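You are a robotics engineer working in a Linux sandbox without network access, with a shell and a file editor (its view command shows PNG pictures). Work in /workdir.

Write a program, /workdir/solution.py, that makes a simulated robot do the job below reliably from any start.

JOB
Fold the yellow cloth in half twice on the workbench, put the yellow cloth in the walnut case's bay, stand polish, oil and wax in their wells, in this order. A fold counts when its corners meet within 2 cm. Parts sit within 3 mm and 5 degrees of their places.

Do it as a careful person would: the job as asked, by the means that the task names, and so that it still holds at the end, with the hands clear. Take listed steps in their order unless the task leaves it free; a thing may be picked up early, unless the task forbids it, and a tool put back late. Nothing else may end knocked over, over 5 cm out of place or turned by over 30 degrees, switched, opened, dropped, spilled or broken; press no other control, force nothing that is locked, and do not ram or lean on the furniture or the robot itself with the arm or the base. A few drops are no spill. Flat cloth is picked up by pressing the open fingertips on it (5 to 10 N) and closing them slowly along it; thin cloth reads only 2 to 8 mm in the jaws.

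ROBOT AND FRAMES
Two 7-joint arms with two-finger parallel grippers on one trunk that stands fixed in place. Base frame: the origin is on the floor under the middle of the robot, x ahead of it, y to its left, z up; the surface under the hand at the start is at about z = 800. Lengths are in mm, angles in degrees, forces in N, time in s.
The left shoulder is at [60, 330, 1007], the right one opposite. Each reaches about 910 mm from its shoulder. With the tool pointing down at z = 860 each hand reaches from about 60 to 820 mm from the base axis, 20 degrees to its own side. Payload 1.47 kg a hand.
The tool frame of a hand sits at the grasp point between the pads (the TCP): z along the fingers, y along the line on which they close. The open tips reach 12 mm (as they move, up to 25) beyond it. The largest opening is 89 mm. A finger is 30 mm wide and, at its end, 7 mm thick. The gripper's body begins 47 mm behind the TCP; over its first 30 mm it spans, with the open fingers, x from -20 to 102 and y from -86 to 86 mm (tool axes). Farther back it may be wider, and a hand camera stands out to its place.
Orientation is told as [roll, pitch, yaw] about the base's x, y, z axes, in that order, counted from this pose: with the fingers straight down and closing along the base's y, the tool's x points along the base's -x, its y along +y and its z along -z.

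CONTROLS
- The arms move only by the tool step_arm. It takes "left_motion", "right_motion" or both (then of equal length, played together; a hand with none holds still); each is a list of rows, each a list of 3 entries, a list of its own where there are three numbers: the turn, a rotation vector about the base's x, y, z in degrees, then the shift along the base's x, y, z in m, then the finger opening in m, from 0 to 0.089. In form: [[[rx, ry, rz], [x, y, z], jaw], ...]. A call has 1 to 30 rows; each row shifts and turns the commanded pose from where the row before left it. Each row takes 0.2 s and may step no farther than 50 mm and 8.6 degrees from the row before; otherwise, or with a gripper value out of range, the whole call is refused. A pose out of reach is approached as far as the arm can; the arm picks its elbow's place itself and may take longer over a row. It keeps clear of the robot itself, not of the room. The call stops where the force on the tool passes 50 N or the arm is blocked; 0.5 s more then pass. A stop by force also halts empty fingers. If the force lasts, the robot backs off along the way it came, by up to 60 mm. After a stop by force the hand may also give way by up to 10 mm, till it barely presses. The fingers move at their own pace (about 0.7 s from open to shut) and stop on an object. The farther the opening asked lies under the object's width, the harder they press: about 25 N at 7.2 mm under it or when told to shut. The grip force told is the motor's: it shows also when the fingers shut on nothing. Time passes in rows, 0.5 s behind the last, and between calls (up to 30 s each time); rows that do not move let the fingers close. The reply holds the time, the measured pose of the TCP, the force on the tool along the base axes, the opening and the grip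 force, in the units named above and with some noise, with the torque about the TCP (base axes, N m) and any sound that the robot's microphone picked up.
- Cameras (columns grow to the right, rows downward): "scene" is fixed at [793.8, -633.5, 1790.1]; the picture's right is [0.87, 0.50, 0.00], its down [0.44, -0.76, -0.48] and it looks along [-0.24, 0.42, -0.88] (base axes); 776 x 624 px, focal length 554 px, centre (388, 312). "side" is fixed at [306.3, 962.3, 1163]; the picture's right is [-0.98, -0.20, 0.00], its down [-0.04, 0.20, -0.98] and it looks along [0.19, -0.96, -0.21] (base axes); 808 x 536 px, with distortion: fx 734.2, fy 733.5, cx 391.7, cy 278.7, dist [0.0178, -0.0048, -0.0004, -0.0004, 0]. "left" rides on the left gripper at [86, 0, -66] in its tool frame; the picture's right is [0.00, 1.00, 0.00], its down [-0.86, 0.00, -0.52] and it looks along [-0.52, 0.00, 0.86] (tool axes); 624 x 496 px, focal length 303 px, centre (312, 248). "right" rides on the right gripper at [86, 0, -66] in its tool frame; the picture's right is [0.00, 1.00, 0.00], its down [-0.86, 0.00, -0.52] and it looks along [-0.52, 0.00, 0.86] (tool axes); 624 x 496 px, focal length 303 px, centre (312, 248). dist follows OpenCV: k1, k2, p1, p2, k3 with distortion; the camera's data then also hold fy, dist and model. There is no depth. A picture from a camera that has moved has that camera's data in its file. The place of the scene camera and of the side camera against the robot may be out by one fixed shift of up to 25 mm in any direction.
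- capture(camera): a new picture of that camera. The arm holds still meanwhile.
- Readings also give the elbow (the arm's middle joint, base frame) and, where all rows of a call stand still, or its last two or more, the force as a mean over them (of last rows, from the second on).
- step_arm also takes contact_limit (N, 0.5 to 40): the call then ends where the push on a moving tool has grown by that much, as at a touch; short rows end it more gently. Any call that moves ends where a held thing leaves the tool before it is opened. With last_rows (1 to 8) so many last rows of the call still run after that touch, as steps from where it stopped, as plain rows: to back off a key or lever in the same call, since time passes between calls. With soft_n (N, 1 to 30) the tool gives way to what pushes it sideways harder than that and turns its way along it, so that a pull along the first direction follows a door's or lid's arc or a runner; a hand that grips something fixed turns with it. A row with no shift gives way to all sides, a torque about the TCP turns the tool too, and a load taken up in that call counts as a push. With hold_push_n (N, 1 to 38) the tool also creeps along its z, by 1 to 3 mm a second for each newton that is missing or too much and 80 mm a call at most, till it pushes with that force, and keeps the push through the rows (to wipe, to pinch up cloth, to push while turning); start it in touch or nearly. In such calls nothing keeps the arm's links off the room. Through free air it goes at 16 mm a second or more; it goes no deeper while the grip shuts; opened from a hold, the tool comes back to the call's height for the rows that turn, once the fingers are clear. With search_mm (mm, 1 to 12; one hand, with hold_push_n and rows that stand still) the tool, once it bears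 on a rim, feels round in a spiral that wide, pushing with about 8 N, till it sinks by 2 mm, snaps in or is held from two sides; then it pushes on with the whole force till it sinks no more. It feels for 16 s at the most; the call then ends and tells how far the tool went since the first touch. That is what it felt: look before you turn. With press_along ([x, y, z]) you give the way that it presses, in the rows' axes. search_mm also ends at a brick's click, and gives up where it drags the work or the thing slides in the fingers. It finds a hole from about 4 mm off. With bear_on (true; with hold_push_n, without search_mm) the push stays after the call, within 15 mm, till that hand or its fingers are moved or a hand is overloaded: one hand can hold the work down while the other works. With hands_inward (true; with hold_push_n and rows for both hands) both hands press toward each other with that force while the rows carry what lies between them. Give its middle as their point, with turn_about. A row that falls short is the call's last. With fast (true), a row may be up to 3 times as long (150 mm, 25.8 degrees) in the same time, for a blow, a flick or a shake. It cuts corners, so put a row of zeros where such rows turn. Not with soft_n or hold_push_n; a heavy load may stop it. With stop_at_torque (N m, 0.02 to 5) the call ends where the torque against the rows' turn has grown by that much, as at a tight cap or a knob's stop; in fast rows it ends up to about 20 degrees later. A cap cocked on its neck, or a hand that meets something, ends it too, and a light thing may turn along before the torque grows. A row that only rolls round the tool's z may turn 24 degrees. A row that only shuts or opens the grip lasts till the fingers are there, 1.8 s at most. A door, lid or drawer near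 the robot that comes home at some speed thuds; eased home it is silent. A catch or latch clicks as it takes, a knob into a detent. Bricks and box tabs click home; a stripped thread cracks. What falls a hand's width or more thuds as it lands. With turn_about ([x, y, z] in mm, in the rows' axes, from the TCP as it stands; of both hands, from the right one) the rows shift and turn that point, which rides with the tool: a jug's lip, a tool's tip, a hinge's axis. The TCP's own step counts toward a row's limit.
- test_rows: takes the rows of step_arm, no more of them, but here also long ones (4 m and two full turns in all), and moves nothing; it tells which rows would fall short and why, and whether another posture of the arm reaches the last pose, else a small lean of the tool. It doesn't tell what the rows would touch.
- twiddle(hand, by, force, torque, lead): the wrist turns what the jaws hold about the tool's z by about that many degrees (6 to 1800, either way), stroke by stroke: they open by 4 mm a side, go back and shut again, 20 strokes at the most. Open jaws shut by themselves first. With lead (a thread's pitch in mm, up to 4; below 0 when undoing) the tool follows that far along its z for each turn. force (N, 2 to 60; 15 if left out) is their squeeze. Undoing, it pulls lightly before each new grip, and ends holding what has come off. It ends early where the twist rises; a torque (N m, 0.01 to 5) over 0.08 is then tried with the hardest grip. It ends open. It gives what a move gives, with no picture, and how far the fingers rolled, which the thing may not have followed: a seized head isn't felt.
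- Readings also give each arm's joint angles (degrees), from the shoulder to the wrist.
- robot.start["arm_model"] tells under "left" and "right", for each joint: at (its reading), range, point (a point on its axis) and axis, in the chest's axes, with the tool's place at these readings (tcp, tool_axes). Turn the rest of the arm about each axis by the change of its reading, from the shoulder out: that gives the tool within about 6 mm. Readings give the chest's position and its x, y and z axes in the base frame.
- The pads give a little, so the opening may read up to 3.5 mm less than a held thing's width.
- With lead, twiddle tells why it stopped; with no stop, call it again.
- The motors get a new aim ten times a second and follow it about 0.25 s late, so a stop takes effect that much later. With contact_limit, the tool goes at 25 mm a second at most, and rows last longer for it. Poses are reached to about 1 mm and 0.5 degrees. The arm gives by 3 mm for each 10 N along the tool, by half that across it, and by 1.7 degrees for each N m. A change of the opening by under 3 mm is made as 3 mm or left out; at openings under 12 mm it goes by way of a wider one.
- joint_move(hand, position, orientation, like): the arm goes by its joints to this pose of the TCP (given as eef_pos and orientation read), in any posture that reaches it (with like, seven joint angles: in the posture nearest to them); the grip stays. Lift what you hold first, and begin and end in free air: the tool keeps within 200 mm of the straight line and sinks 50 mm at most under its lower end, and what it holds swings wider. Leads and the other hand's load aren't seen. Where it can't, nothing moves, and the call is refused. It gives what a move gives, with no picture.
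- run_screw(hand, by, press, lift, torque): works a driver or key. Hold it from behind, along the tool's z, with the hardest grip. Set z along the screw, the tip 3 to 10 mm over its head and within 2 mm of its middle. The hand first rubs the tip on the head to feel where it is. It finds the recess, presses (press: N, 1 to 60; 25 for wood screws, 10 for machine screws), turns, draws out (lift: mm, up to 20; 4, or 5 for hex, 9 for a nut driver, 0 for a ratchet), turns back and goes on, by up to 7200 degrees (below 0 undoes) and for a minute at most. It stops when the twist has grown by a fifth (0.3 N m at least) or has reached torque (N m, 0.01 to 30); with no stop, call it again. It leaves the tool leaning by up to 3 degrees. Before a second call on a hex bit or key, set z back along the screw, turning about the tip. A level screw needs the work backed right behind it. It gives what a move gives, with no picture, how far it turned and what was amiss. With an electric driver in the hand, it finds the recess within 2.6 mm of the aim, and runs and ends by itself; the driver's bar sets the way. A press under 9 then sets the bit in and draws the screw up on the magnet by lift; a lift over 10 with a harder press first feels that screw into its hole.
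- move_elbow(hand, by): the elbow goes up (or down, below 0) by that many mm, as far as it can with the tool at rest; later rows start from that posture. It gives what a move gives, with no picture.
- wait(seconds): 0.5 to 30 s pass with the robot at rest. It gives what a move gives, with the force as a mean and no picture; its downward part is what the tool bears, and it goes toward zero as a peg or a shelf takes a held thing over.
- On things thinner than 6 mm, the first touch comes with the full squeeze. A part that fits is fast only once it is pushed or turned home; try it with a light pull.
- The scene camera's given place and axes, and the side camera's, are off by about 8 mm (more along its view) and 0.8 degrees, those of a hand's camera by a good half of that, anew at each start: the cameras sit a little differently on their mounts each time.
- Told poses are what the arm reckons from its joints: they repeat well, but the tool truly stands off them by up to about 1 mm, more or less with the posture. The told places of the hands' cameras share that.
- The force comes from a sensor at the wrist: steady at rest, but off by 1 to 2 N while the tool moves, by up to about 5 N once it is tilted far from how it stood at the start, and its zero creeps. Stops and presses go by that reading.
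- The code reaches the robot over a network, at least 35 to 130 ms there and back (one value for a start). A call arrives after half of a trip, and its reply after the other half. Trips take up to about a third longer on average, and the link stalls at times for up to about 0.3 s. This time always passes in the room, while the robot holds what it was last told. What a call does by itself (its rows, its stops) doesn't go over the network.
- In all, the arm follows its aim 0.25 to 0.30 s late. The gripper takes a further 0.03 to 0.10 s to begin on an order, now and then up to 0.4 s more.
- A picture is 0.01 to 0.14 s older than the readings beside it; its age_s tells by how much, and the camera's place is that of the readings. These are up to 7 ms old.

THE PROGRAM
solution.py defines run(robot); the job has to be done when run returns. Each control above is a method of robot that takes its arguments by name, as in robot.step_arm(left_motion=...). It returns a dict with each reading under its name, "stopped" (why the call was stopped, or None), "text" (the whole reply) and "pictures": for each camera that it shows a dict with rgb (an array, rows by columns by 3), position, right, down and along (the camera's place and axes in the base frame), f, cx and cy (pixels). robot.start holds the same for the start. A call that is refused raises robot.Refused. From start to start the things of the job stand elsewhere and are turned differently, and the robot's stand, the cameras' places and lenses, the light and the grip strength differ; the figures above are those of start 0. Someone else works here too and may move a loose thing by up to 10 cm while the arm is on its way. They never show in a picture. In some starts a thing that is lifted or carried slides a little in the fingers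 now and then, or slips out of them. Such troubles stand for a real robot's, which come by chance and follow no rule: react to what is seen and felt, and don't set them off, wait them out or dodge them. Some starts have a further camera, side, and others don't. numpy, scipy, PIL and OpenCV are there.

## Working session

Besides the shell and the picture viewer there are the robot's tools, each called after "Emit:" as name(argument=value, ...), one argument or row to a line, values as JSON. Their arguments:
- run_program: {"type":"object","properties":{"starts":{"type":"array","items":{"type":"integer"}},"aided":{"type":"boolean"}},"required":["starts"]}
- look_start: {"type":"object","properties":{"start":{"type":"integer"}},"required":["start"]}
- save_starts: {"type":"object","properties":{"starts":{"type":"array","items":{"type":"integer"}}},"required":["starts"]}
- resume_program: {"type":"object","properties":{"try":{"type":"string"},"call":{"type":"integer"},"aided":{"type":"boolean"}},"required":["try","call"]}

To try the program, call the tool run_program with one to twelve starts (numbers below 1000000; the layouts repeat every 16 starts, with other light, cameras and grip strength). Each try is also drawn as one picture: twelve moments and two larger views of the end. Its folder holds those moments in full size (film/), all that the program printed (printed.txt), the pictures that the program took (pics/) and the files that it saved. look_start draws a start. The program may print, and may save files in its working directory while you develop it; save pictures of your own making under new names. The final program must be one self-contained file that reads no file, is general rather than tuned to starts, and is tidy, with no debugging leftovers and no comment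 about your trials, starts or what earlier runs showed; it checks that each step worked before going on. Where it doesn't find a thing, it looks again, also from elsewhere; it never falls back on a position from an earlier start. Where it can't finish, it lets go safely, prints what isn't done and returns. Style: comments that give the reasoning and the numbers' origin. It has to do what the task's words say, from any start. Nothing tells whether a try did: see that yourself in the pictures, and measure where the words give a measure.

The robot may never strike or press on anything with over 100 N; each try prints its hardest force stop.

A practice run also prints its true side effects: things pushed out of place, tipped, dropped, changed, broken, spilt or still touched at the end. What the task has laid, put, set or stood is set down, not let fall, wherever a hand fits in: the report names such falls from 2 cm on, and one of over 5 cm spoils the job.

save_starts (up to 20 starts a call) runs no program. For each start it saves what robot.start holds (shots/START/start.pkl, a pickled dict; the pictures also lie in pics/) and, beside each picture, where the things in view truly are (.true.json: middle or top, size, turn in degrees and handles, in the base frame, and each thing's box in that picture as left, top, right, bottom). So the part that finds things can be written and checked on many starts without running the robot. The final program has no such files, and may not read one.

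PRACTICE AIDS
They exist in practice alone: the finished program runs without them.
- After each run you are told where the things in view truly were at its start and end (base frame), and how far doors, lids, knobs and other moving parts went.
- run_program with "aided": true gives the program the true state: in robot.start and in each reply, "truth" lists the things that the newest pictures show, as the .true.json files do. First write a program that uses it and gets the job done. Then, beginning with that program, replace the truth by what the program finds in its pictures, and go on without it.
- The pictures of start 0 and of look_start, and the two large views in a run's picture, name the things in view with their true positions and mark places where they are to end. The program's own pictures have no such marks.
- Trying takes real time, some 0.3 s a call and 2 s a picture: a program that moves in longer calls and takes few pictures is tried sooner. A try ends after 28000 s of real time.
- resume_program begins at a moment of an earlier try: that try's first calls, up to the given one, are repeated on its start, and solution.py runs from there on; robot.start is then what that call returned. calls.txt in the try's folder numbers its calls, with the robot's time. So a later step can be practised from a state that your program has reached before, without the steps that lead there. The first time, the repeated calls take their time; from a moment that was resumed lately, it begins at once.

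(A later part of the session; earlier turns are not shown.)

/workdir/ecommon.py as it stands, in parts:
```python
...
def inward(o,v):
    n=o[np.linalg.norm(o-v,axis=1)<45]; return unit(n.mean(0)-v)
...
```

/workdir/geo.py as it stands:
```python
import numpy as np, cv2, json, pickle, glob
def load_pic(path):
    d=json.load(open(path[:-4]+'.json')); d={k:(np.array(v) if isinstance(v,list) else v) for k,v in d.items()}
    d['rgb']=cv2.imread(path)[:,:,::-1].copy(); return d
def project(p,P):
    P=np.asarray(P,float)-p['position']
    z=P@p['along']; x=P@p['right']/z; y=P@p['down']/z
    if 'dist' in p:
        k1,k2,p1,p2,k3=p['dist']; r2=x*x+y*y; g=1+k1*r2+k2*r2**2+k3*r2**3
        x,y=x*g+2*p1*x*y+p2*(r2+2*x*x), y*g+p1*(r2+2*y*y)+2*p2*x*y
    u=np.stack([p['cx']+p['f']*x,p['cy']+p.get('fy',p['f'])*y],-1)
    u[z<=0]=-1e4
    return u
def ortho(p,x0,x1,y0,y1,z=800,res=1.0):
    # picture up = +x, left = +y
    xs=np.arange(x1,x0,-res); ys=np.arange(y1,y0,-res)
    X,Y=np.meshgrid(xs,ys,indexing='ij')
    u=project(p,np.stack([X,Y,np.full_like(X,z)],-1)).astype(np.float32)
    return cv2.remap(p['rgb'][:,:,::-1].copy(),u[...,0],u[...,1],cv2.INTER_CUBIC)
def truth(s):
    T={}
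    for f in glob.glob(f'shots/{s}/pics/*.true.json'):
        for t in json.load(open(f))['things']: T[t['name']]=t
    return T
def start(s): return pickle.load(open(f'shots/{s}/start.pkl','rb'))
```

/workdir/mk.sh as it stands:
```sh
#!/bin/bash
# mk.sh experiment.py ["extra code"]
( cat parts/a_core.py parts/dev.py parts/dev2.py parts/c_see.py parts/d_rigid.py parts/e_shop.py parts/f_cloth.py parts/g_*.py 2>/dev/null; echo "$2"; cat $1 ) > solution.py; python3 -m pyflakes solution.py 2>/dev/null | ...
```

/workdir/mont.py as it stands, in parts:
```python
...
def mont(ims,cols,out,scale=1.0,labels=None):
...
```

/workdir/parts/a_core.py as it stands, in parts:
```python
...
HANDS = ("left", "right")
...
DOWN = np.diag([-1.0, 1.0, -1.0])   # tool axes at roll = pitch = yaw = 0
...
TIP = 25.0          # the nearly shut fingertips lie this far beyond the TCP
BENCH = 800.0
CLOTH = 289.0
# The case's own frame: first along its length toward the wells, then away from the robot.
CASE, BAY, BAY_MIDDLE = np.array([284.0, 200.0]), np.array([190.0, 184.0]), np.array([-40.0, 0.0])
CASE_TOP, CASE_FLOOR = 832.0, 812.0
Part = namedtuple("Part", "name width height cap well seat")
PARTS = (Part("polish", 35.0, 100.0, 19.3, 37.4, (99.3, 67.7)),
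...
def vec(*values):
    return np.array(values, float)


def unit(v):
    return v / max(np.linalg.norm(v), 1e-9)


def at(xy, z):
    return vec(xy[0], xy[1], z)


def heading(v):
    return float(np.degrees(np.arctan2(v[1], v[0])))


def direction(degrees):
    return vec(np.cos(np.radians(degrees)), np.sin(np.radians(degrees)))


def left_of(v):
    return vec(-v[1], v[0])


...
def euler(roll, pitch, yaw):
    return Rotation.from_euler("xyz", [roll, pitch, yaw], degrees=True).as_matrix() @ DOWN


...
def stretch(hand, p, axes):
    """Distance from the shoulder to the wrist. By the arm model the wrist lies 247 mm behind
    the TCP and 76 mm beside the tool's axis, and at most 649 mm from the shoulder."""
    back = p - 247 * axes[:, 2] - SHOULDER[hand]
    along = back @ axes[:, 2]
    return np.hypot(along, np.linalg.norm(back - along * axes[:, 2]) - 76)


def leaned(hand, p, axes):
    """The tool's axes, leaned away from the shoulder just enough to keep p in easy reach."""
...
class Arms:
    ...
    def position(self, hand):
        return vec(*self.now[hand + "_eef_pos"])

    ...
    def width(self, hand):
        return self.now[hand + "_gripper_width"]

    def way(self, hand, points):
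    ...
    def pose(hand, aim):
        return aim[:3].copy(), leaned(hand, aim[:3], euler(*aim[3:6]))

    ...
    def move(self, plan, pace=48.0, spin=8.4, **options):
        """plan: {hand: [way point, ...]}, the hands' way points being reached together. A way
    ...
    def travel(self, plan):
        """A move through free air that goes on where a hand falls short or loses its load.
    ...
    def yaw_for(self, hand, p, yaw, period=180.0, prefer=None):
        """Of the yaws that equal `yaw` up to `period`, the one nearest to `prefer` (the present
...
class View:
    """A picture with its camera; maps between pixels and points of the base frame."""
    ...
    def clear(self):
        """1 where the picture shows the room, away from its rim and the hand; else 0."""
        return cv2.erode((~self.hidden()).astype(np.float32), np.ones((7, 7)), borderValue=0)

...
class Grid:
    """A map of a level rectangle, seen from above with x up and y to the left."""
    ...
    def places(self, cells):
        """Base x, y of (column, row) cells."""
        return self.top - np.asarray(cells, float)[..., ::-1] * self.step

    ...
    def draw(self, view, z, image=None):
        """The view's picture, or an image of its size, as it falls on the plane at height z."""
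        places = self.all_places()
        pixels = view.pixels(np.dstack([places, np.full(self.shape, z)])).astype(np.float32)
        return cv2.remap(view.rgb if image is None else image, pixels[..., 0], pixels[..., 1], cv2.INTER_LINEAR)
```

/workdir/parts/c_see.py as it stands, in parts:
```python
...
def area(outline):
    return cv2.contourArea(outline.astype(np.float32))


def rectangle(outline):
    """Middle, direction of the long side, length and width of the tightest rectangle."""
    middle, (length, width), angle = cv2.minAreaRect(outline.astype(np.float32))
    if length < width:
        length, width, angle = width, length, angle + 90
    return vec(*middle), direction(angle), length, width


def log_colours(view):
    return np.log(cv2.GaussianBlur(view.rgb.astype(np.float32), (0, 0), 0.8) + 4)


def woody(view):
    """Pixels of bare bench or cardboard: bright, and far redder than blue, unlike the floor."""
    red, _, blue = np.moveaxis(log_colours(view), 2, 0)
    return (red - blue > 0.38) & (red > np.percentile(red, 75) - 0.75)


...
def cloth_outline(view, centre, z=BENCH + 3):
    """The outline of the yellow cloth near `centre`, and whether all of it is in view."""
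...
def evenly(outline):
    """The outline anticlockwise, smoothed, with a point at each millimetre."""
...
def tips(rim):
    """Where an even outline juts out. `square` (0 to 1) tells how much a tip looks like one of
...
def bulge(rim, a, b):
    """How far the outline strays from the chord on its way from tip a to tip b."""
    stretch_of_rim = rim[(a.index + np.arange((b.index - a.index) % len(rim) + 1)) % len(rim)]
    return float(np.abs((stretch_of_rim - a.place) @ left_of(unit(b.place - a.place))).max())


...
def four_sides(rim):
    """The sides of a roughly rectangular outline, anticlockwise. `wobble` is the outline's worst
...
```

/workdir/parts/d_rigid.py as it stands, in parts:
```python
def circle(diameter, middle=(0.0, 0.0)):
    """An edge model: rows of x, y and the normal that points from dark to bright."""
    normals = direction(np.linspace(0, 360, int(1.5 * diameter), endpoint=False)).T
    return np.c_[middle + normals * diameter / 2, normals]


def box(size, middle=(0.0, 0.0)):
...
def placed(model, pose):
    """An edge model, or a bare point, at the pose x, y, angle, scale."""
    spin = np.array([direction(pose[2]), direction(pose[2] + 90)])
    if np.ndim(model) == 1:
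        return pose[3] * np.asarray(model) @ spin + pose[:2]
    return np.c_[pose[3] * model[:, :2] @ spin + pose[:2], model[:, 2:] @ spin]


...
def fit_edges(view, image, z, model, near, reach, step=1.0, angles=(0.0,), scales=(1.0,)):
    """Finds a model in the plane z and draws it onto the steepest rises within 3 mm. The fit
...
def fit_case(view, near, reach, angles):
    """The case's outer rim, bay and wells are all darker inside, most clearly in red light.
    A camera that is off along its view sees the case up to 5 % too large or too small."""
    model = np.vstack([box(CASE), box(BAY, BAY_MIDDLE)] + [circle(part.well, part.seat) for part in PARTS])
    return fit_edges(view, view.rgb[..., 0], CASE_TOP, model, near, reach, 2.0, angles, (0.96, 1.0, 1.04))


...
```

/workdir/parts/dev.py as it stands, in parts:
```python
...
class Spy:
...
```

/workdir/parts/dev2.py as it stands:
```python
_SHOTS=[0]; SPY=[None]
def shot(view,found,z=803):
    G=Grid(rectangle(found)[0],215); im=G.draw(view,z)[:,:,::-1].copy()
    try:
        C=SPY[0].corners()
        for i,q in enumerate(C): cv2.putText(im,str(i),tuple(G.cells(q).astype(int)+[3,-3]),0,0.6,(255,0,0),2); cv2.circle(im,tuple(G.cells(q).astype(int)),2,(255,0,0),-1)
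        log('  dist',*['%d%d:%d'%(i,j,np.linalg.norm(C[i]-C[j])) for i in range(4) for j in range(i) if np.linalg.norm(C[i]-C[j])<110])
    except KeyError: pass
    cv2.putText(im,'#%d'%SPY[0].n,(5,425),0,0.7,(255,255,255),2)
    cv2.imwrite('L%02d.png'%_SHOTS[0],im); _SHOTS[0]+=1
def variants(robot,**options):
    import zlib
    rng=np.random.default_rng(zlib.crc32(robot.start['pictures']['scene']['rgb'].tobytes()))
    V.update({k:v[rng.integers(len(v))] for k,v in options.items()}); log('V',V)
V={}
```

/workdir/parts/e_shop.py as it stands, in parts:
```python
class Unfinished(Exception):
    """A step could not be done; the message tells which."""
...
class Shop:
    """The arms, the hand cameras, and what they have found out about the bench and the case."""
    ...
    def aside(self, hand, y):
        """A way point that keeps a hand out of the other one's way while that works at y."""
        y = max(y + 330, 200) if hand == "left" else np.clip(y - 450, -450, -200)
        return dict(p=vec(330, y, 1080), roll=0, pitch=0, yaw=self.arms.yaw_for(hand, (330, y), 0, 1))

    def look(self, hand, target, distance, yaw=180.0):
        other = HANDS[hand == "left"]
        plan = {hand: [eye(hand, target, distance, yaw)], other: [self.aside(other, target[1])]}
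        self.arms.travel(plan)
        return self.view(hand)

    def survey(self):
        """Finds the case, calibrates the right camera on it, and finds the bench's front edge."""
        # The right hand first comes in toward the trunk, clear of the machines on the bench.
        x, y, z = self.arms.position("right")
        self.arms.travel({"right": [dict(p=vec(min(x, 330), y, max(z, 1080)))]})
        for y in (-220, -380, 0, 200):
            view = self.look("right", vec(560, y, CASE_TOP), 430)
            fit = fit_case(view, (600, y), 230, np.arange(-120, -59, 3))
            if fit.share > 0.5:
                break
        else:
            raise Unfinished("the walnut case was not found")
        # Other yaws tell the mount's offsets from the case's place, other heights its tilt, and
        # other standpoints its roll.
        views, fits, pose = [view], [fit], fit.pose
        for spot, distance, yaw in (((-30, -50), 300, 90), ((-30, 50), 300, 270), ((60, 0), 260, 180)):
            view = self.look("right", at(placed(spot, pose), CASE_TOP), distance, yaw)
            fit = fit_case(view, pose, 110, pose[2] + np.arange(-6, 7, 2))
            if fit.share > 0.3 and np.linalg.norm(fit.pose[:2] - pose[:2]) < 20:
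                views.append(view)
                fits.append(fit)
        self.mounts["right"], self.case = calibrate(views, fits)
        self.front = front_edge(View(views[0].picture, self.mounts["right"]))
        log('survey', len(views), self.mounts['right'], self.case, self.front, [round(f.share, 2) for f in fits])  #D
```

View /workdir/v/a.png

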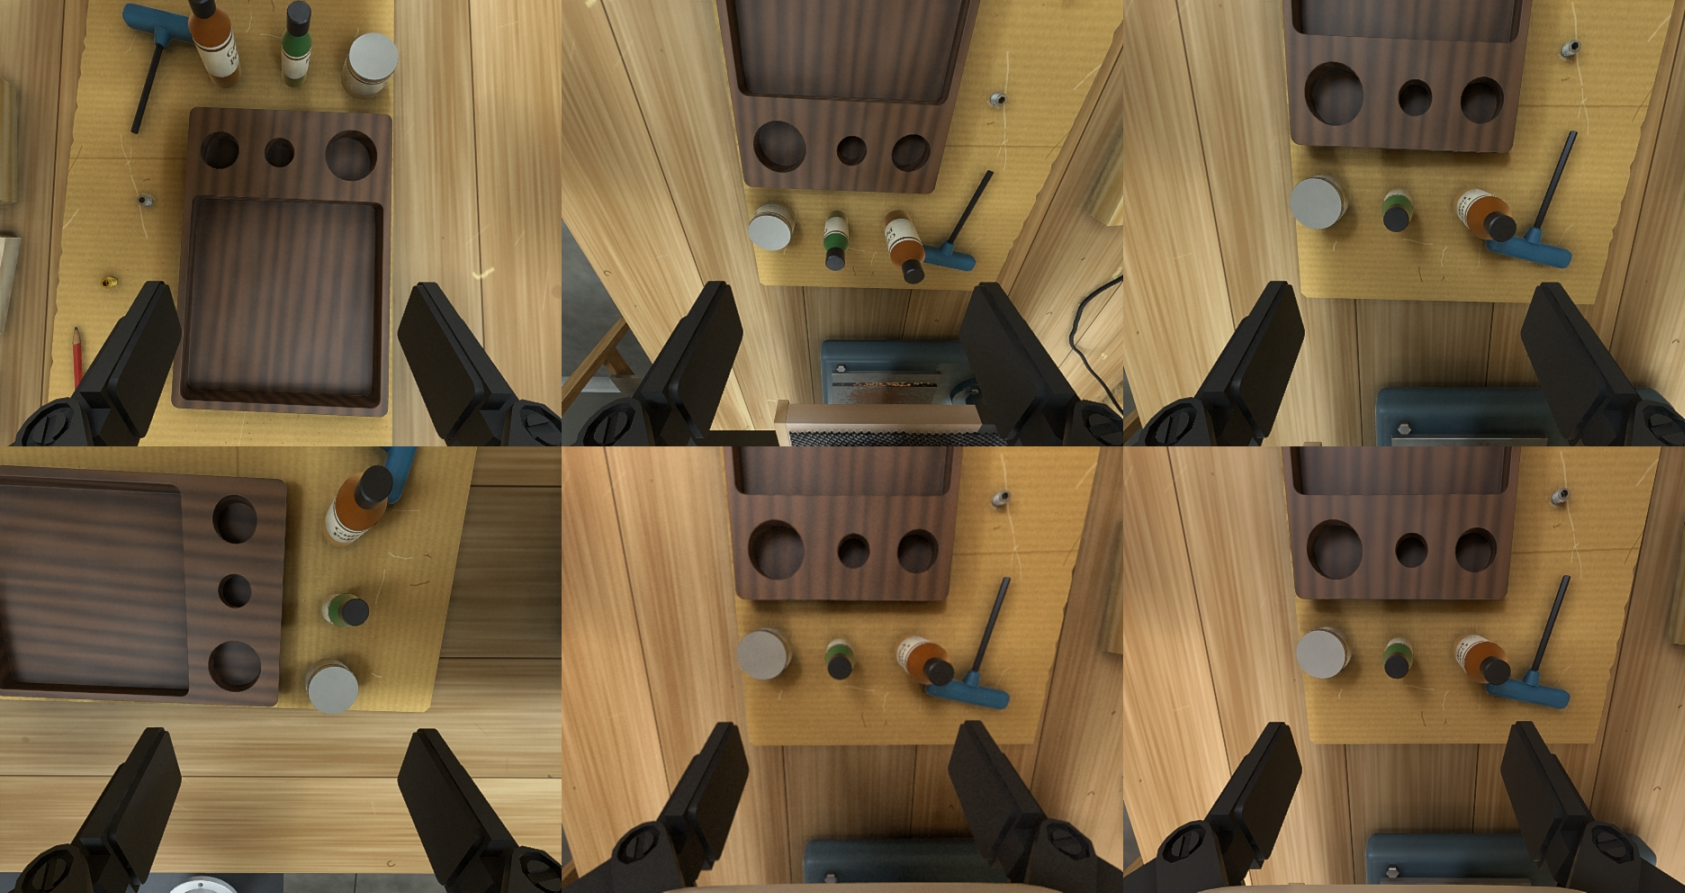

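```bash
cd /workdir && sed -n '/^def run/,$p' runs/012_start14/solution.py | head -30; cat runs/012_start14/log.txt | cut -c1-190 | head -24; python3 - <<'E'
import cv2,glob,mont
fs=sorted(glob.glob('runs/012_start14/pics/*.png'))
print(fs)
mont.mont([cv2.imread(f) for f in fs],4,'v/a.png',0.55,['']*len(fs))
E
```

```text
def run(robot):
    robot=Spy(robot); g=Arms(robot); h='left'
    m=vec(478,205); d=direction(SIDE); e=left_of(d)
    yaw=g.yaw_for(h,m,heading(d)-90,180,prefer=180); s=-1 if direction(yaw+90)@d>0 else 1
    p=m+d*INSET
    def pose(z,roll,**k): return dict(p=at(p-direction(yaw+90)*25*np.sin(np.radians(roll*s)),z),roll=roll*s,yaw=yaw,pitch=0,**k)
    g.move({h:[pose(900,R0,jaw=W),pose(845,R0)]})
    g.move({h:[dict(z=812,pace=3)]},contact_limit=5)
    g.move({h:[dict(z=g.aim[h][2]-PRESS),dict(rows=2)]})
    robot.capture(camera=h)
    z=g.aim[h][2]
    g.move({h:[pose(z+1.5,R1,jaw=W/2,rows=3),dict(rows=1)]})
    robot.capture(camera=h)
    g.move({h:[pose(z+2,R2,jaw=0,rows=3),dict(rows=1)]})
    robot.capture(camera=h)
    g.move({h:[dict(p=at(p-d*20,900),roll=0),dict(p=at(p-d*70,1010)),dict(rows=2)]})
    robot.capture(camera='side')
    g.move({h:[dict(z=975),dict(p=at(p-d*20,945),pace=20),dict(p=at(p+d*50,870),pace=20),dict(p=at(p+d*70,838),pace=15)]})
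    robot.capture(camera=h)
    g.move({h:[dict(jaw=40),dict(z=900)]})
    look(g,h,m+d*70,300,'L3'); report(g)
#1 t=204.3(7s) l[476.9, 205.4, 844.7] [0, 0, 90] F[-0.3, -0.3, -0.1] w59.5 g0| 
#2 t=206.6(11s) l[478.2, 205.1, 827.4] [0, 0, 90] F[-0.8, 0.3, 2.0] w59.5 g0| stopped in row 9 (left hand): the force on the tool changed by as much as was asked; the c
#3 t=207.8(9s) l[479.7, 204.7, 826.0] [0, 0, 90] F[0.9, 0.0, 7.2] w60.5 g2| 
#4 cap left [[408, 131, 801], [454, 129, 801], [408, 140, 802], [408, 150, 802]] 0.25 834.0
#5 t=214.9(51s) l[478.4, 205.0, 827.5] [0, 0, 90] F[-0.1, 0.2, 6.5] w29.6 g1| 
#6 cap left [[397, 131, 801], [443, 128, 801], [406, 142, 810], [397, 150, 802]] 0.23 836.0
#7 t=217.1(15s) l[478.0, 204.4, 828.9] [0, 0, 90] F[-2.3, -1.1, 10.3] w5.6 g21| 
#8 cap left [[398, 131, 801], [444, 129, 801], [417, 139, 807], [397, 151, 802]] 0.22 837.0
#9 t=219.2(18s) l[406.9, 205.2, 1009.6] [0, 0, 90] F[-0.1, 0.2, -0.2] w1.9 g11| 
#10 cap side [[364, 193, 801], [436, 188, 801], [407, 141, 925], [375, 174, 810]] 0.12 996.0
#11 t=222.5(17s) l[547.0, 205.3, 837.9] [1, 0, 90] F[-0.4, 0.0, 0.4] w1.9 g11| 
#12 cap left [[363, 197, 801], [434, 186, 801], [497, 140, 801], [380, 193, 806]] 0.27 853.0
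#13 t=224.2(13s) l[547.0, 205.5, 898.9] [0, 0, 90] F[-0.7, -0.1, -0.2] w40.0 g0| 
#14 t=225.5(3s) l[547.2, 268.4, 1011.9] [0, 17, 90] F[-0.2, 0.1, -0.1] w88.8 g0| 
#15 cap left [[363, 196, 801], [434, 186, 802], [496, 138, 801], [379, 192, 804]] 0.28 853.0
  dist (1, 0, 71) (2, 1, 78) (3, 0, 16) (3, 1, 55)
['runs/012_start14/pics/122_left.png', 'runs/012_start14/pics/126_left.png', 'runs/012_start14/pics/129_left.png', 'runs/012_start14/pics/131_left.png', 'runs/012_start14/pics/133_side.png', 'runs/012_start14/pics/135_left.png', 'runs/012_start14/pics/138_left.png']
```

View /workdir/v/a.png

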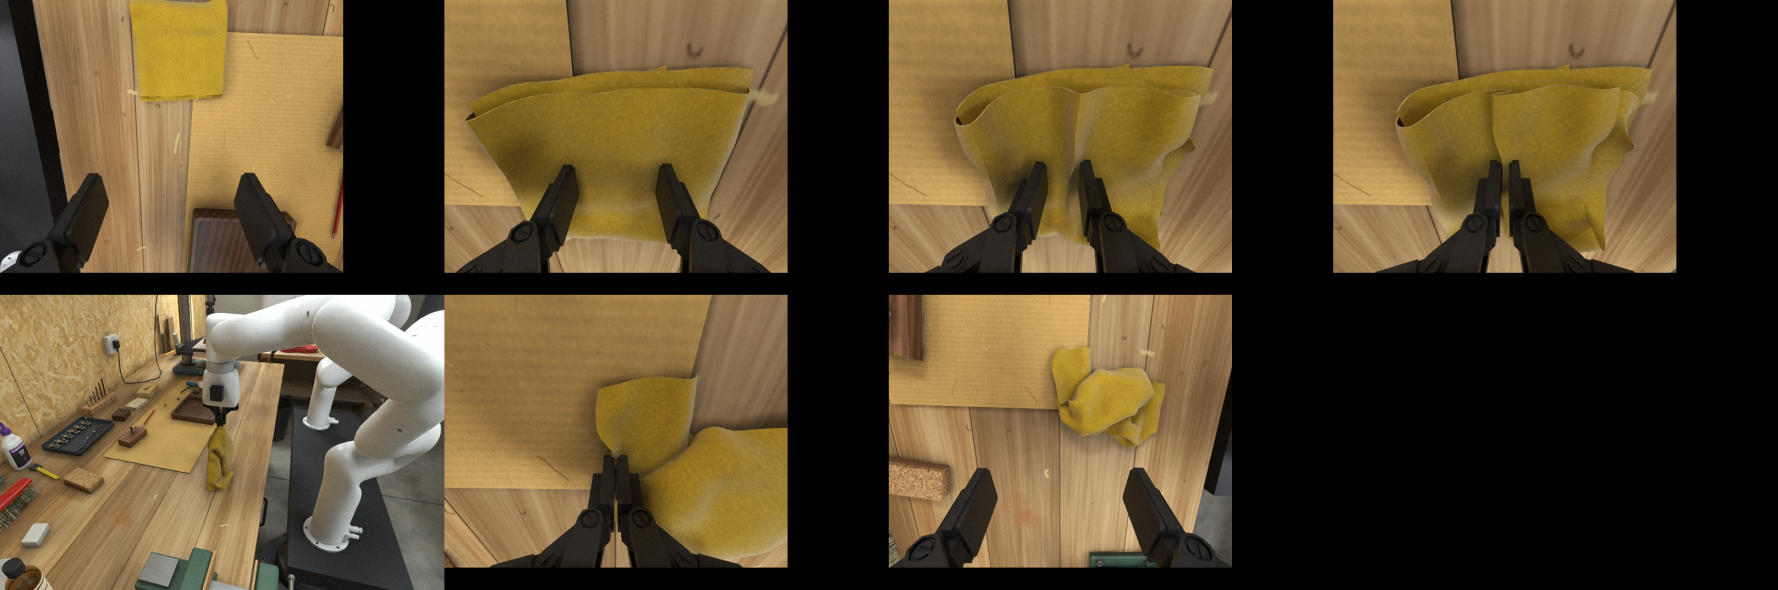

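```bash
cd /workdir && cp parts/f_cloth.py old/f_cloth_016.py && cat > parts/g_parts.py <<'E'


def likeness(view, colour):
    """How well each pixel matches a colour, given as the logarithms of red, red over green and
    red over blue, each less the wood's: this takes out the light and the camera's colour cast."""
    red, green, blue = np.moveaxis(log_colours(view), 2, 0)
    own = np.dstack([red, red - green, red - blue])
    own -= np.median(own[woody(view)], 0)
    return np.exp(-np.sum(((own - colour) / (0.8, 0.25, 0.45)) ** 2, 2)).astype(np.float32)


def fit_cap(view, part, foot, near, reach):
    """The bottles' black caps are darker than all round them; the tin's lid is bluer."""
    image = -view.rgb[..., 2].astype(float) if part.name == "wax" else view.rgb[..., :2].max(2)
    return fit_edges(view, image, foot + part.height, circle(part.cap), near, reach, 0.5, scales=(0.94, 1.0, 1.06))


def find_part(view, part, foot, near, reach):
    """Where a part stands: the patch of its colour that has a cap of the right size on top."""
    grid = Grid(near, reach, 2.0)
    score = cv2.GaussianBlur(grid.draw(view, foot + part.shoulder, likeness(view, part.colour) * view.clear()),
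                             (0, 0), part.width / 3 / grid.step)
    for _ in range(3):
        _, best, _, cell = cv2.minMaxLoc(score)
        if best < 0.1:
            break
        fit = fit_cap(view, part, foot, grid.places(cell), 14)
        log('  find', part.name, best, fit.share, fit.pose)  #D
        if fit.share > 0.45:
            return fit.pose[:2]
        cv2.circle(score, cell, int(25 / grid.step), 0, -1)
    return None


class Stower:
    """Stands the bottles and the tin in their wells, with the right hand."""

    def __init__(self, shop):
        self.shop, self.arms = shop, shop.arms
        self.others = {}        # where the other parts stand, and how high they reach

    def go(self, *points):
        return self.arms.travel({"right": list(points)})

    def foot(self, place):
        """The height of what a part at this place stands on."""
        own = (place - self.shop.case[:2]) @ np.array([direction(self.shop.case[2] + a) for a in (0, 90)]).T
        return CASE_TOP if np.all(np.abs(own) < CASE / 2) else CARDBOARD

    def locate(self, part):
        """Looks the parts and the case over from above, then from further standpoints if need be."""
        for spot, distance in (((150, 0), 320), ((130, -130), 380), ((130, 90), 380), ((-40, 0), 420)):
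            target = placed(spot, self.shop.case)
            view = self.shop.look("right", at(target, CASE_TOP), distance)
            self.shop.follow_case(view)
            seen = {other: find_part(view, other, CARDBOARD, target, 190) for other in PARTS[PARTS.index(part):]}
            self.others.update({other: (place, self.foot(place) + other.height)
                                for other, place in seen.items() if place is not None})
            place = seen[part] if seen[part] is not None else find_part(view, part, CASE_TOP, target, 190)
            if place is not None:
                self.others.pop(part, None)
                return place
        raise Unfinished(f"the {part.name} was not found")

    def roomy_yaw(self, part, place, z):
        """The yaw nearest to 180 at which the fingers and the gripper's body stay 8 mm off the
        other parts and, where they reach that low, off the case."""
        rim = placed(box(CASE), self.shop.case)[:, :2]
        things = [(rim, CASE_TOP)] + [(circle(other.width, spot)[:, :2], top)
                                      for other, (spot, top) in self.others.items()]
        # Each: its middle along the tool's x, its half sizes, and how far it reaches below the TCP.
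        shapes = ((0, (15, part.width / 2 + 24), TIP), (41, (61, 86), -47))

        def room(yaw):
            axes = np.array([direction(yaw + 180), direction(yaw + 90)]).T
            return min([8] + [np.max(np.abs((points - place) @ axes - (middle, 0)) - half, 1).min()
                              for points, top in things for middle, half, below in shapes if top > z - below])

        return max((180, 210, 150, 240, 120, 270, 90), key=room)

    def pick(self, part, place):
        """Takes the part from above. Tells whether it is in the jaws."""
        arms, foot = self.arms, self.foot(place)
        z = foot + part.grip
        over = dict(roll=0, pitch=0, yaw=self.roomy_yaw(part, place, z), jaw=part.width + 22)
        if not self.go(dict(over, p=at(place, 990)), dict(z=foot + part.height + TIP + 8, pace=30)):
            return False
        # A last look from close by: someone may have moved it while the hand was on its way.
        fit = fit_cap(self.shop.view("right"), part, foot, place, 8)
        log('  close', fit.share, fit.pose, place)  #D
        if fit.share < 0.35:
            return False
        if np.linalg.norm(fit.pose[:2] - place) > 3:
            place = fit.pose[:2]
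            self.go(dict(p=at(place, arms.aim["right"][2])))
        if arms.move({"right": [dict(z=z, pace=5)]}, contact_limit=4):
            return False
        arms.move({"right": [dict(jaw=part.width - 9), dict(rows=2)]})
        return abs(arms.width("right") - part.width + 1.5) < 4

    def insert(self, part):
        """Carries the part low over the case and sets it down in its well by touch."""
        arms, well = self.arms, placed(part.seat, self.shop.case)
        rim, floor = CASE_TOP + part.grip, CASE_FLOOR + part.grip
        self.go(dict(z=rim + 8, pace=20), dict(p=at(well, rim + 8), yaw=180, pace=25), dict(rows=1))
        self.shop.view("right")  #D
        if arms.width("right") < part.width - 6:
            return False
        arms.move({"right": [dict(z=floor - 6, pace=3)]}, contact_limit=4)
        if arms.position("right")[2] > floor + 8:
            arms.move({"right": [dict(rows=4)]}, hold_push_n=8, search_mm=8)
        return arms.position("right")[2] < floor + 8

    def release(self, part):
        self.arms.move({"right": [dict(jaw=part.width + 14), dict(rows=1)]})
        self.go(dict(z=self.arms.aim["right"][2] + part.height - part.grip + TIP + 10, pace=25), dict(z=990))

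    def seated(self, part):
        """Whether the part's cap is seen over its well. The well leaves it 1.3 mm of play."""
        well = placed(part.seat, self.shop.case)
        view = self.shop.look("right", at(well, CASE_TOP), 260)
        self.shop.follow_case(view)
        well = placed(part.seat, self.shop.case)
        place = find_part(view, part, CASE_FLOOR, well, 30)
        log('  seated', place, well)  #D
        return place is not None and np.linalg.norm(place - well) < 5

    def stand(self, part):
        for _ in range(6):
            if self.pick(part, self.locate(part)):
                self.insert(part)
            self.release(part)
            if self.seated(part):
                self.others[part] = (placed(part.seat, self.shop.case), CASE_FLOOR + part.height)
                return
        raise Unfinished(f"the {part.name} does not stand in its well")
E
python3 - <<'E'
import re
s=open('parts/a_core.py').read()
s=s.replace('''BENCH = 800.0
''','''BENCH, CARDBOARD = 800.0, 804.0
''')
a=s.index('Part = namedtuple'); b=s.index('def vec')
s=s[:a]+'''# Heights count from a part's foot: `shoulder` is where its colour shows from above, `grip` where the
# TCP takes it so that the fingertips end above the case and the gripper's body above the other parts.
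Part = namedtuple("Part", "name width height cap shoulder grip well seat colour")
PARTS = (Part("polish", 35.0, 100.0, 19.3, 74.0, 62.0, 37.4, (99.3, 67.7), (-0.2, 0.37, 1.0)),
         Part("oil", 27.0, 85.0, 19.3, 60.0, 64.0, 29.4, (99.3, 9.7), (-1.0, -0.55, -0.35)),
         Part("wax", 48.0, 37.0, 47.3, 37.0, 45.0, 50.5, (99.3, -60.3), (0.0, -0.22, -0.62)))


'''+s[b:]
open('parts/a_core.py','w').write(s)
s=open('parts/e_shop.py').read()
s=s.replace('''    def survey(self):''','''    def follow_case(self, view):
        """Updates the case's place from a right-hand view: it is loose, and may creep or be moved."""
        fit = fit_case(view, self.case, 110, self.case[2] + np.arange(-16, 17, 2))
        log('  case', fit.share, fit.pose)  #D
        if fit.share > 0.3:
            self.case = vec(*fit.pose[:3], 1)

    def survey(self):''')
open('parts/e_shop.py','w').write(s)
E
cat > t10.py <<'E'
import geo,glob,pickle,time,sys,mont
def log(*a): print(*a)
exec(''.join(open(f'parts/{p}.py').read() for p in ('a_core','c_see','d_rigid','g_parts')))
np.set_printoptions(suppress=True,linewidth=200,precision=1)
C=pickle.load(open('v/calib.pkl','rb')); N=('guitar polish bottle','fretboard oil bottle','fret wax tin')
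for d in sorted(C):
    T=pickle.load(open(d+'/T.pkl','rb'))
    for k in (-1,-2):
        v=View(geo.load_pic(sorted(glob.glob(d+'/pics/*right.png'))[k]),C[d]); c=vec(*T['walnut case']['centre'][:2])
        out=[]
        def log(*a): out.append('(%.2f %.2f)'%a[2:4])
        for n,q in zip(N,PARTS):
            t=time.time(); p=find_part(v,q,804,c+(0,-150),190)
            out+=[q.name,None if p is None else p-T[n]['centre'][:2]]
        print(d[-7:],*out,'%.2f'%(time.time()-t))
E
python3 t10.py; python3 - <<'E'
import pickle
T=pickle.load(open('/workdir/runs/015_start16/T.pkl','rb'))
for k in ('mahogany trial block','pencil','plywood board','grip mat','sanding block','hard felt block','black neck bolt','maple offcut','pine block','workbench'): print(k,T[k].get('centre',T[k].get('top')),T[k]['size'],T[k]['yaw'])
E
```

```text
start16 (0.34 0.93) polish [1.3 0.3] (0.17 1.00) oil [1.  0.8] (0.68 0.97) wax [0.6 0.5] 0.08
start16 (0.32 0.82) polish [0.1 0.4] (0.17 0.93) oil [0.2 0.7] (0.68 0.96) wax [0.7 0.4] 0.08
start21 (0.33 0.75) polish [-0.9  0.4] (0.14 1.00) oil [-0.6  0.3] (0.64 1.00) wax [-0.7  0.8] 0.08
start21 (0.32 0.75) polish [-0.9  0.5] (0.17 0.96) oil [-0.7  0.6] (0.63 0.99) wax [-0.7  1.1] 0.08
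start28 (0.32 0.79) polish [-1.4 -0.4] (0.13 0.96) oil [-1.1 -0.4] (0.65 1.00) wax [-1.2 -0.8] 0.08
start28 (0.30 0.75) polish [-1.1 -0.3] (0.17 0.96) oil [-0.8 -0.3] (0.67 1.00) wax [-0.9 -0.4] 0.08
start35 (0.32 0.61) polish [-4.9  2.5] (0.17 1.00) oil [ 0.5 -0.8] (0.66 1.00) wax [ 0.2 -1.7] 0.08
start35 (0.32 0.68) polish [-0.3 -1.1] (0.19 1.00) oil [-0.1 -0.4] (0.67 1.00) wax [-0.1 -1.2] 0.09
_start4 (0.31 0.75) polish [0.1 1.8] (0.14 0.93) oil [-0.3  1.2] (0.62 0.99) wax [-0.7  0.9] 0.09
_start4 (0.31 0.75) polish [-1.3 -0.1] (0.17 1.00) oil [-1.4 -0.1] (0.64 1.00) wax [-1.   0.7] 0.09
_start9 (0.31 0.86) polish [0.2 0.4] (0.12 0.96) oil [0.3 0.8] (0.66 0.94) wax [0.4 0.9] 0.09
_start9 (0.31 0.75) polish [-0.2 -0.1] (0.16 1.00) oil [0.  0.5] (0.68 0.97) wax [0.1 0.8] 0.08
mahogany trial block [743.0, 19.0, 818.0] [110.0, 56.0, 27.0] -100.0
pencil [762.0, -152.0, 808.0] [172.0, 8.0, 8.0] -84.0
plywood board [628.0, -851.0, 977.0] [323.0, 172.0, 9.0] -90.0Traceback (most recent call last):
  File "<stdin>", line 3, in <module>
KeyError: 'size'
```

```bash
cd /workdir && python3 - <<'E'
s=open('parts/g_parts.py').read()
s=s.replace("if best < 0.1:","if best < 0.05:")
s=s.replace('''            if place is not None:
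                self.others.pop(part, None)
                return place
''','''            if place is not None:
                # From straight above, the cap's side is hidden and its height does not matter.
                foot = self.foot(place)
                place = find_part(self.shop.look("right", at(place, foot + part.height), 210), part, foot, place, 40)
            if place is not None:
                self.others.pop(part, None)
                return place
''')
open('parts/g_parts.py','w').write(s)
E
cat > parts/f_cloth.py <<'E'


def outward_of(hand):
    return 1 if hand == "left" else -1


class Folder:
    """Spreads the cloth, folds it twice and draws it into the bay."""
    HELD = 0.9          # a pleat of one layer reads 1.9 mm in the jaws, empty jaws about 0

    def __init__(self, shop):
        self.shop, self.arms = shop, shop.arms
        # The cloth is worked on left of the case, as near the robot's middle as there is room.
        self.edge = shop.case[1] + CASE[0] / 2
        self.spot = vec(shop.front + 180, max(self.edge + 235, 0))
        self.place = self.spot + vec(170, 200)
        self.held, self.missed = [], []     # where the hands last let go, and where they got no hold

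    def outline(self, distance=480):
        """The cloth's whole outline, seen from above where it was last known to be."""
        looks = [self.place] + [self.spot + vec(100, y) for y in (0, 300, -300)]
        for _ in range(7):
            if not looks:
                break
            target = looks.pop(0)
            hand = "left" if target[1] > self.spot[1] + 120 else "right"
            view = self.shop.look(hand, at(target, BENCH), distance)
            found, whole = cloth_outline(view, target)
            if found is not None:
                self.place = rectangle(found)[0]
                if whole:
                    shot(view, found)  #D
                    return evenly(found)
                looks.insert(0, self.place)
            distance = max(distance, 520)
        raise Unfinished("the cloth was not found")

    def pinch(self, spots, yaws, width, push=6):
        """Presses the open fingertips on the cloth and shuts them. Tells whether all hands hold it."""
        arms, plan = self.arms, {}
        for hand, spot in spots.items():
            axes = leaned(hand, at(spot, BENCH + TIP), euler(0, 0, yaws[hand]))
            plan[hand] = [dict(p=at(spot - TIP * axes[:2, 2], 890), roll=0, pitch=0, yaw=yaws[hand], jaw=width)]
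        for hand in set(HANDS) - set(spots):
            plan[hand] = [self.shop.aside(hand, self.spot[1] - 100)]
        if not arms.travel(plan):
            self.missed += spots.values()
            return False
        arms.move({hand: [dict(z=836, pace=28)] for hand in spots})
        arms.move({hand: [dict(rows=6)] for hand in spots}, hold_push_n=push)
        arms.move({hand: [dict(jaw=0, rows=2)] for hand in spots}, hold_push_n=push)
        arms.move({hand: [dict(z=842)] for hand in spots})
        empty = [spot for hand, spot in spots.items() if arms.width(hand) < self.HELD]
        if empty:
            self.missed += empty
            self.let_go(spots)
        return not empty

    def let_go(self, hands):
        self.arms.move({hand: [dict(jaw=36), dict(z=self.arms.aim[hand][2] + 75, pace=38)] for hand in hands})

    def iron(self, drifts, width):
        """The reverse of a pinch: the fingers open while they press, and so draw the pleat flat."""
        arms = self.arms
        arms.move({hand: [dict(rows=4)] for hand in drifts}, hold_push_n=4)
        arms.move({hand: [dict(p=arms.aim[hand][:3] + at(drift, 0), jaw=width, rows=4)]
                   for hand, drift in drifts.items()}, hold_push_n=4)
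        arms.move({hand: [dict(z=900, pace=38)] for hand in drifts})

    def swing(self, middle, line, z):
        """Way points that bring both hands up to z, then about `middle`, with the line from the
        right hand to the left one headed `line`. They keep their distance and turn with it."""
        left, right = (self.arms.aim[hand] for hand in HANDS)
        start, between = (left[:2] + right[:2]) / 2, left[:2] - right[:2]
        angle, half = line - heading(between), np.linalg.norm(between) / 2
        legs = 1 + int(abs(angle) / 15)
        plan = {}
        for hand, sign in zip(HANDS, (1, -1)):
            plan[hand] = [dict(z=z, pace=40)] + [
                dict(p=at(start + (middle - start) * t + sign * half * direction(heading(between) + angle * t), z),
                     yaw=self.arms.aim[hand][5] + angle * t, pace=40) for t in np.arange(1, legs + 1) / legs]
        return plan

    def shake(self, toward):
        self.arms.move({hand: [dict(p=self.arms.aim[hand][:3] + at(toward * s, 0)) for s in (100, 0, 100, 0)]
                        + [dict(rows=4)] for hand in HANDS}, pace=140, fast=True)

    def lay(self, hands, toward, length, run):
        """Lays down what hangs `length` long from the fingertips while the hands go `run` along
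        `toward`. The hem is drawn along as it touches, so that it trails and is not tucked under."""
        rest = BENCH + TIP
        spare = run - length
        way = ((0.6 * spare + 15, length - 20), (run - 35, 30), (run, 8))
        self.arms.travel({hand: [dict(rows=2)] + [dict(p=at(self.arms.aim[hand][:2] + toward * s, rest + h), pace=27)
                                                  for s, h in way] for hand in hands})
        self.held, self.missed = [self.arms.aim[hand][:2].copy() for hand in hands], []

    def doubt(self, tip):
        return sum(np.linalg.norm(tip.place - spot) < 55 for spot in self.missed)

    def trailed(self, tip):
        """What hung lowest is most often a corner, and lies farthest from where the hands let go."""
        return min([250] + [np.linalg.norm(tip.place - p) for p in self.held]) / 250

    def hang(self, tip):
        """Hangs the cloth from one tip and lays it down at full length: its own corners then jut out."""
        spot = tip.place + tip.inward * (27 + 12 * self.doubt(tip))
        yaw = self.arms.yaw_for("left", spot, heading(tip.inward) + 90 + 70 * self.doubt(tip), prefer=150)
        if self.pinch({"left": spot}, {"left": yaw}, 44):
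            toward = direction(80)
            self.arms.travel({"left": [dict(z=1050), dict(p=at(self.spot - toward * 235, 1225), yaw=170)]})
            self.lay(["left"], toward, 370, 430)
            self.let_go(["left"])
            self.place = self.spot

    def shake_out(self, rim, left, right, hem):
        """Lifts the cloth by two tips, pulls it taut between them and lays it down."""
        arms, ends = self.arms, dict(zip(HANDS, (left, right)))
        line = unit(left.place - right.place)
        outward = left_of(line) * np.sign((left.place - rim.mean(0)) @ left_of(line))
        redraw(hem=['E', 'T', 'P', 'PE'], end=['fwd', 'press'], face=[1, 1, -1], shake=[0, 0, 1])  #D
        across = 0
        if hem:
            width, inset, beside, across = dict(E=(30, 12, 18, 0), T=(36, 24, 20, 0), P=(30, 16, 24, 90), PE=(30, 16, 12, 90))[V['hem']]
            spots = {hand: tip.place - line * beside * outward_of(hand) - outward * inset for hand, tip in ends.items()}
        else:
            # Deep in a square tip two corners may lie on one another; a pinch there takes the upper.
            width, spots = 36, {hand: tip.place + tip.inward * (33 + 10 * self.doubt(tip)) for hand, tip in ends.items()}
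        if np.linalg.norm(left.place - right.place) > 260 and any(map(self.doubt, ends.values())):
            across = 90 - across
        yaws = {hand: arms.yaw_for(hand, spots[hand], heading(line) + across, prefer=heading(line) + flip + across * outward_of(hand) * -1)
                for hand, flip in zip(HANDS, (180, 0))}
        log('ROUND', hem, dict(V), across, spots['left'], spots['right'])  #D
        if not self.pinch(spots, yaws, width):
            return
        # The side that was lifted leads, so the cloth keeps its face and its hem is not turned over.
        toward = vec(-np.sign(outward @ left_of(line)) * (V['face'] if hem else 1), 0)
        length, run = (272, 330 if toward[0] > 0 else 370) if hem else (300, 345 if toward[0] > 0 else 390)
        end = self.spot + toward * (120 if toward[0] > 0 else 125)
        arms.travel(self.swing(end - toward * run, 90, BENCH + TIP + length + 25))
        if not hem:
            slack = (390 - arms.aim["left"][1] + arms.aim["right"][1]) / 2
            arms.move({hand: [dict(p=arms.aim[hand][:3] + vec(0, outward_of(hand) * slack, 0), pace=10)]
                       for hand in HANDS}, contact_limit=3)
            arms.move({hand: [dict(p=arms.aim[hand][:3] - vec(0, outward_of(hand) * 4, 0))] for hand in HANDS})
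        if hem:  #D
            arms.move({hand: [dict(rows=3)] for hand in HANDS}); self.shop.robot.capture(camera='scene')  #D
            if V['shake']:  #D
                self.shake(toward); self.shop.robot.capture(camera='scene')  #D
        self.lay(HANDS, toward, length, run)
        if hem and V['end'] == 'press':
            arms.move({hand: [dict(p=at(arms.aim[hand][:2] - toward * 7, 830), pace=4)] for hand in HANDS})
            self.iron({hand: vec(0, outward_of(hand)) * width / 2 if across else toward * width / 2 for hand in HANDS}, width + 6)
        else:
            self.let_go(HANDS)
        self.place = self.spot

    def best_pair(self, rim, found):
        """The two tips most likely to be neighbouring corners of the cloth: score, left tip,
        right tip, and whether a whole straight hem lies between them."""
        pairs = [(0.0, None, None, False)]
        for left, right in itertools.combinations(sorted(found, key=lambda tip: -tip.place[1]), 2):
            span = np.linalg.norm(left.place - right.place)
            between = left.place + left.inward * 33 - right.place - right.inward * 33
            # Side by side the hands need 115 mm; one behind the other, a camera points inward.
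            if span > 420 or np.linalg.norm(between) < (120 if 70 < heading(between) < 135 else 195):
                continue
            off = min(bulge(rim, left, right), bulge(rim, right, left))
            hem = 255 < span < CLOTH + 20 and off < 18 and area(rim) > 0.75 * CLOTH ** 2
            strain = sum(max(stretch(hand, at(tip.place, BENCH + TIP), DOWN) - 630, 0)
                         for hand, tip in zip(HANDS, (left, right)))
            score = (sum(tip.square + 0.5 * self.trailed(tip) - 0.5 * self.doubt(tip) for tip in (left, right))
                     + 0.6 * hem + 0.6 * np.exp(-((span - 280) / 35) ** 2) - min(off, 90) / 150 - strain / 60
                     + 0.2 * np.random.rand())
            pairs.append((score, left, right, hem))
        return max(pairs, key=lambda pair: pair[0])

    def spread(self):
        """Lifts and lays the cloth until it lies flat. Gives its four sides."""
        for attempt in range(16):
            rim = self.outline()
            found, sides = tips(rim), four_sides(rim)
            if len(self.held) == 2 and sides:
                short = CLOTH - min(np.linalg.norm(side.end - side.start) for side in sides)
                log('flat?', area(rim) / CLOTH ** 2, [int(np.linalg.norm(s.end - s.start)) for s in sides], [int(s.wobble) for s in sides], [int(s.blunt[0]) for s in sides])  #D
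                late = self.arms.now['time'] - V['until']  #D
                if (area(rim) > 0.9 * CLOTH ** 2 and short < 20 + late / 6 and late > 0
                        and max(max(side.blunt) for side in sides) < 9 + late / 6):
                    return sides
            if self.arms.now['time'] > V['until'] + 90: break  #D
            score, left, right, hem = self.best_pair(rim, found)
            log('pair', score, hem, [(t.place.astype(int).tolist(), round(float(t.square), 1)) for t in (left, right) if t])  #D
            if score > (0.2 if self.held else 1.5):
                self.shake_out(rim, left, right, hem)
            else:
                middle = rim.mean(0)
                self.hang(max(found, key=lambda tip: tip.square + np.linalg.norm(tip.place - middle) / 200
                              + self.trailed(tip) - 0.4 * self.doubt(tip) + np.random.rand() / 3))
        raise Unfinished("the cloth could not be spread")

    def fold_once(self, sides):
        """Lifts the cloth along its middle line, parallel to the hem that was held last, so that both
        halves hang, and lays them down together after a quarter turn, the long way running from the robot."""
        ridge = np.mean(self.held, 0)
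        k = int(np.argmax([(side.start + side.end - 2 * ridge) @ side.outward for side in sides]))
        redraw(m1=[(44, 20), (36, 16)], shake=[0, 1])  #D
        width, inset = V['m1']
        spots = []
        for side, corner in ((sides[(k + 1) % 4], sides[k].end), (sides[k - 1], sides[k].start)):
            other = side.start + side.end - corner
            # Most of what the held hem's ridge takes up comes out again as it hangs.
            half = (0.7 * CLOTH + 0.3 * np.linalg.norm(other - corner)) / 2
            spots.append(other + unit(corner - other) * half - side.outward * inset)
        spots = dict(zip(HANDS, sorted(spots, key=lambda spot: -spot[1])))
        yaw = heading(spots["left"] - spots["right"])
        log('M1', dict(V), sides[k].outward)  #D
        if not self.pinch(spots, dict.fromkeys(HANDS, yaw), width):
            return False
        end = vec(self.shop.front + 180, max(self.edge + 60, -40))
        self.arms.travel(self.swing(end + vec(0, 220), 180, 985))
        self.arms.move({hand: [dict(rows=3)] for hand in HANDS}); self.shop.robot.capture(camera='scene')  #D
        if V['shake']:  #D
            self.shake(vec(0, -1)); self.shop.robot.capture(camera='scene')  #D
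        self.lay(HANDS, vec(0, -1), 130, 220)
        self.let_go(HANDS)
        self.place = end + vec(0, 60)
        return True

    def fold_again(self, sides):
        """The same across the folded cloth. Both folds then meet in the corner that points to the bay."""
        free, spine = (max(sides, key=lambda side: sign * side.outward[1]) for sign in (1, -1))
        redraw(m2=[(44, 13, 6), (44, 9, 9), (36, 13, 9)])  #D
        log('M2', dict(V))  #D
        width, inset, push = V['m2']
        spots = {"left": (free.start + free.end) / 2 - free.outward * inset,
                 "right": (spine.start + spine.end) / 2 - spine.outward * 16}
        line = heading(spots["left"] - spots["right"])
        spots["left"] += direction(line) * max(116 - np.linalg.norm(spots["left"] - spots["right"]), 0)
        for _ in range(3):
            if self.pinch(spots, {"left": line + 180, "right": line}, width, push):
                if self.arms.width("left") > 3:
                    break
                self.shop.robot.capture(camera='left')  #D
                self.arms.move({hand: [dict(z=830, pace=6)] for hand in HANDS})
                self.iron(dict.fromkeys(HANDS, np.zeros(2)), width + 4)
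                self.shop.robot.capture(camera='left')  #D
            push += 2
        else:
            return False
        toward = direction(self.shop.case[2] + 90)
        bay = placed(BAY_MIDDLE, self.shop.case)
        short = bay[0] + 70 - self.shop.front - 190
        end = bay + toward * (70 - short) + left_of(toward) * (short - 15)
        end[1] = np.clip(end[1], -60, 260)
        self.arms.travel(self.swing(end - toward * 190, heading(toward) + 90, 985))
        self.lay(HANDS, toward, 128, 190)
        self.let_go(HANDS)
        self.place = end - toward * 60
        return True

    def stow(self, rim):
        """Draws the folded cloth over the case's rim into the bay, by the corner where both folds meet."""
        arms, case = self.arms, self.shop.case
        sides = four_sides(rim)
        front = max(sides, key=lambda side: side.outward[0])
        corner, lead = front.start, direction(heading(front.outward) - 45)
        redraw(carry=['G', 'G2', 'S'])  #D
        log('CARRY', dict(V), corner)  #D
        if V['carry'] == 'G':
            spot, yaw, width = corner - lead * 20, heading(lead), 60
        elif V['carry'] == 'G2':
            spot, yaw, width = corner - lead * 28, heading(lead), 76
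        else:
            spot, yaw, width = corner - front.outward * 14 + left_of(front.outward) * 17, heading(front.outward) + 90, 44
        yaw = arms.yaw_for("right", spot, yaw, prefer=140)
        if not self.pinch({"right": spot}, {"right": yaw}, width):
            return False
        self.shop.robot.capture(camera='right')  #D
        goal = placed(BAY_MIDDLE + vec(62, 62), case)
        yaw += case[2] + 90 - heading(front.outward)
        along = unit(goal - spot)
        arms.travel({"right": [dict(p=at(spot + along * 15, 872), pace=15), dict(p=at(goal - along * 20, 870), yaw=yaw, pace=18)]})
        self.shop.robot.capture(camera='right')  #D
        arms.travel({"right": [dict(p=at(goal, 862), pace=10), dict(z=CASE_FLOOR + TIP + 6, pace=10)]})
        self.let_go(["right"])
        self.place = placed(BAY_MIDDLE, case)
        return True
E
cat >> parts/dev2.py <<'E'

def redraw(**options):
    V.update({k:v[_RNG[0].integers(len(v))] for k,v in options.items()})
_RNG=[None]
E
sed -i 's/    V.update({k:v\[rng.integers(len(v))\] for k,v in options.items()}); log(.V.,V)/    _RNG[0]=rng; V.update({k:v[rng.integers(len(v))] for k,v in options.items()}); log("V",V)/' parts/dev2.py
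cat > x2.py <<'E'
def run(robot):
    robot=SPY[0]=Spy(robot)
    variants(robot,until=[230])
    shop=Shop(robot); shop.survey(); f=Folder(shop)
    try:
        if f.fold_once(f.spread()):
            log('FOLD1'); sides=four_sides(f.outline(380))
            if f.fold_again(sides):
                log('FOLD2')
                if f.stow(f.outline(300)):
                    log('STOWED'); v=shop.look('right',at(f.place,812),300); shot(v,np.array([f.place+d for d in ((50,50),(-50,50),(-50,-50),(50,-50))]),816)
    except Unfinished as e: log('unfinished',e)
    s=Stower(shop)
    try:
        for part in PARTS:
            log('PART',part.name); s.stand(part)
    except Unfinished as e: log('unfinished',e)
E
./mk.sh x2.py; tail -8 parts/dev2.py
```

```text
    import zlib
    rng=np.random.default_rng(zlib.crc32(robot.start['pictures']['scene']['rgb'].tobytes()))
    _RNG[0]=rng; V.update({k:v[rng.integers(len(v))] for k,v in options.items()}); log("V",V)
V={}

def redraw(**options):
    V.update({k:v[_RNG[0].integers(len(v))] for k,v in options.items()})
_RNG=[None]
```

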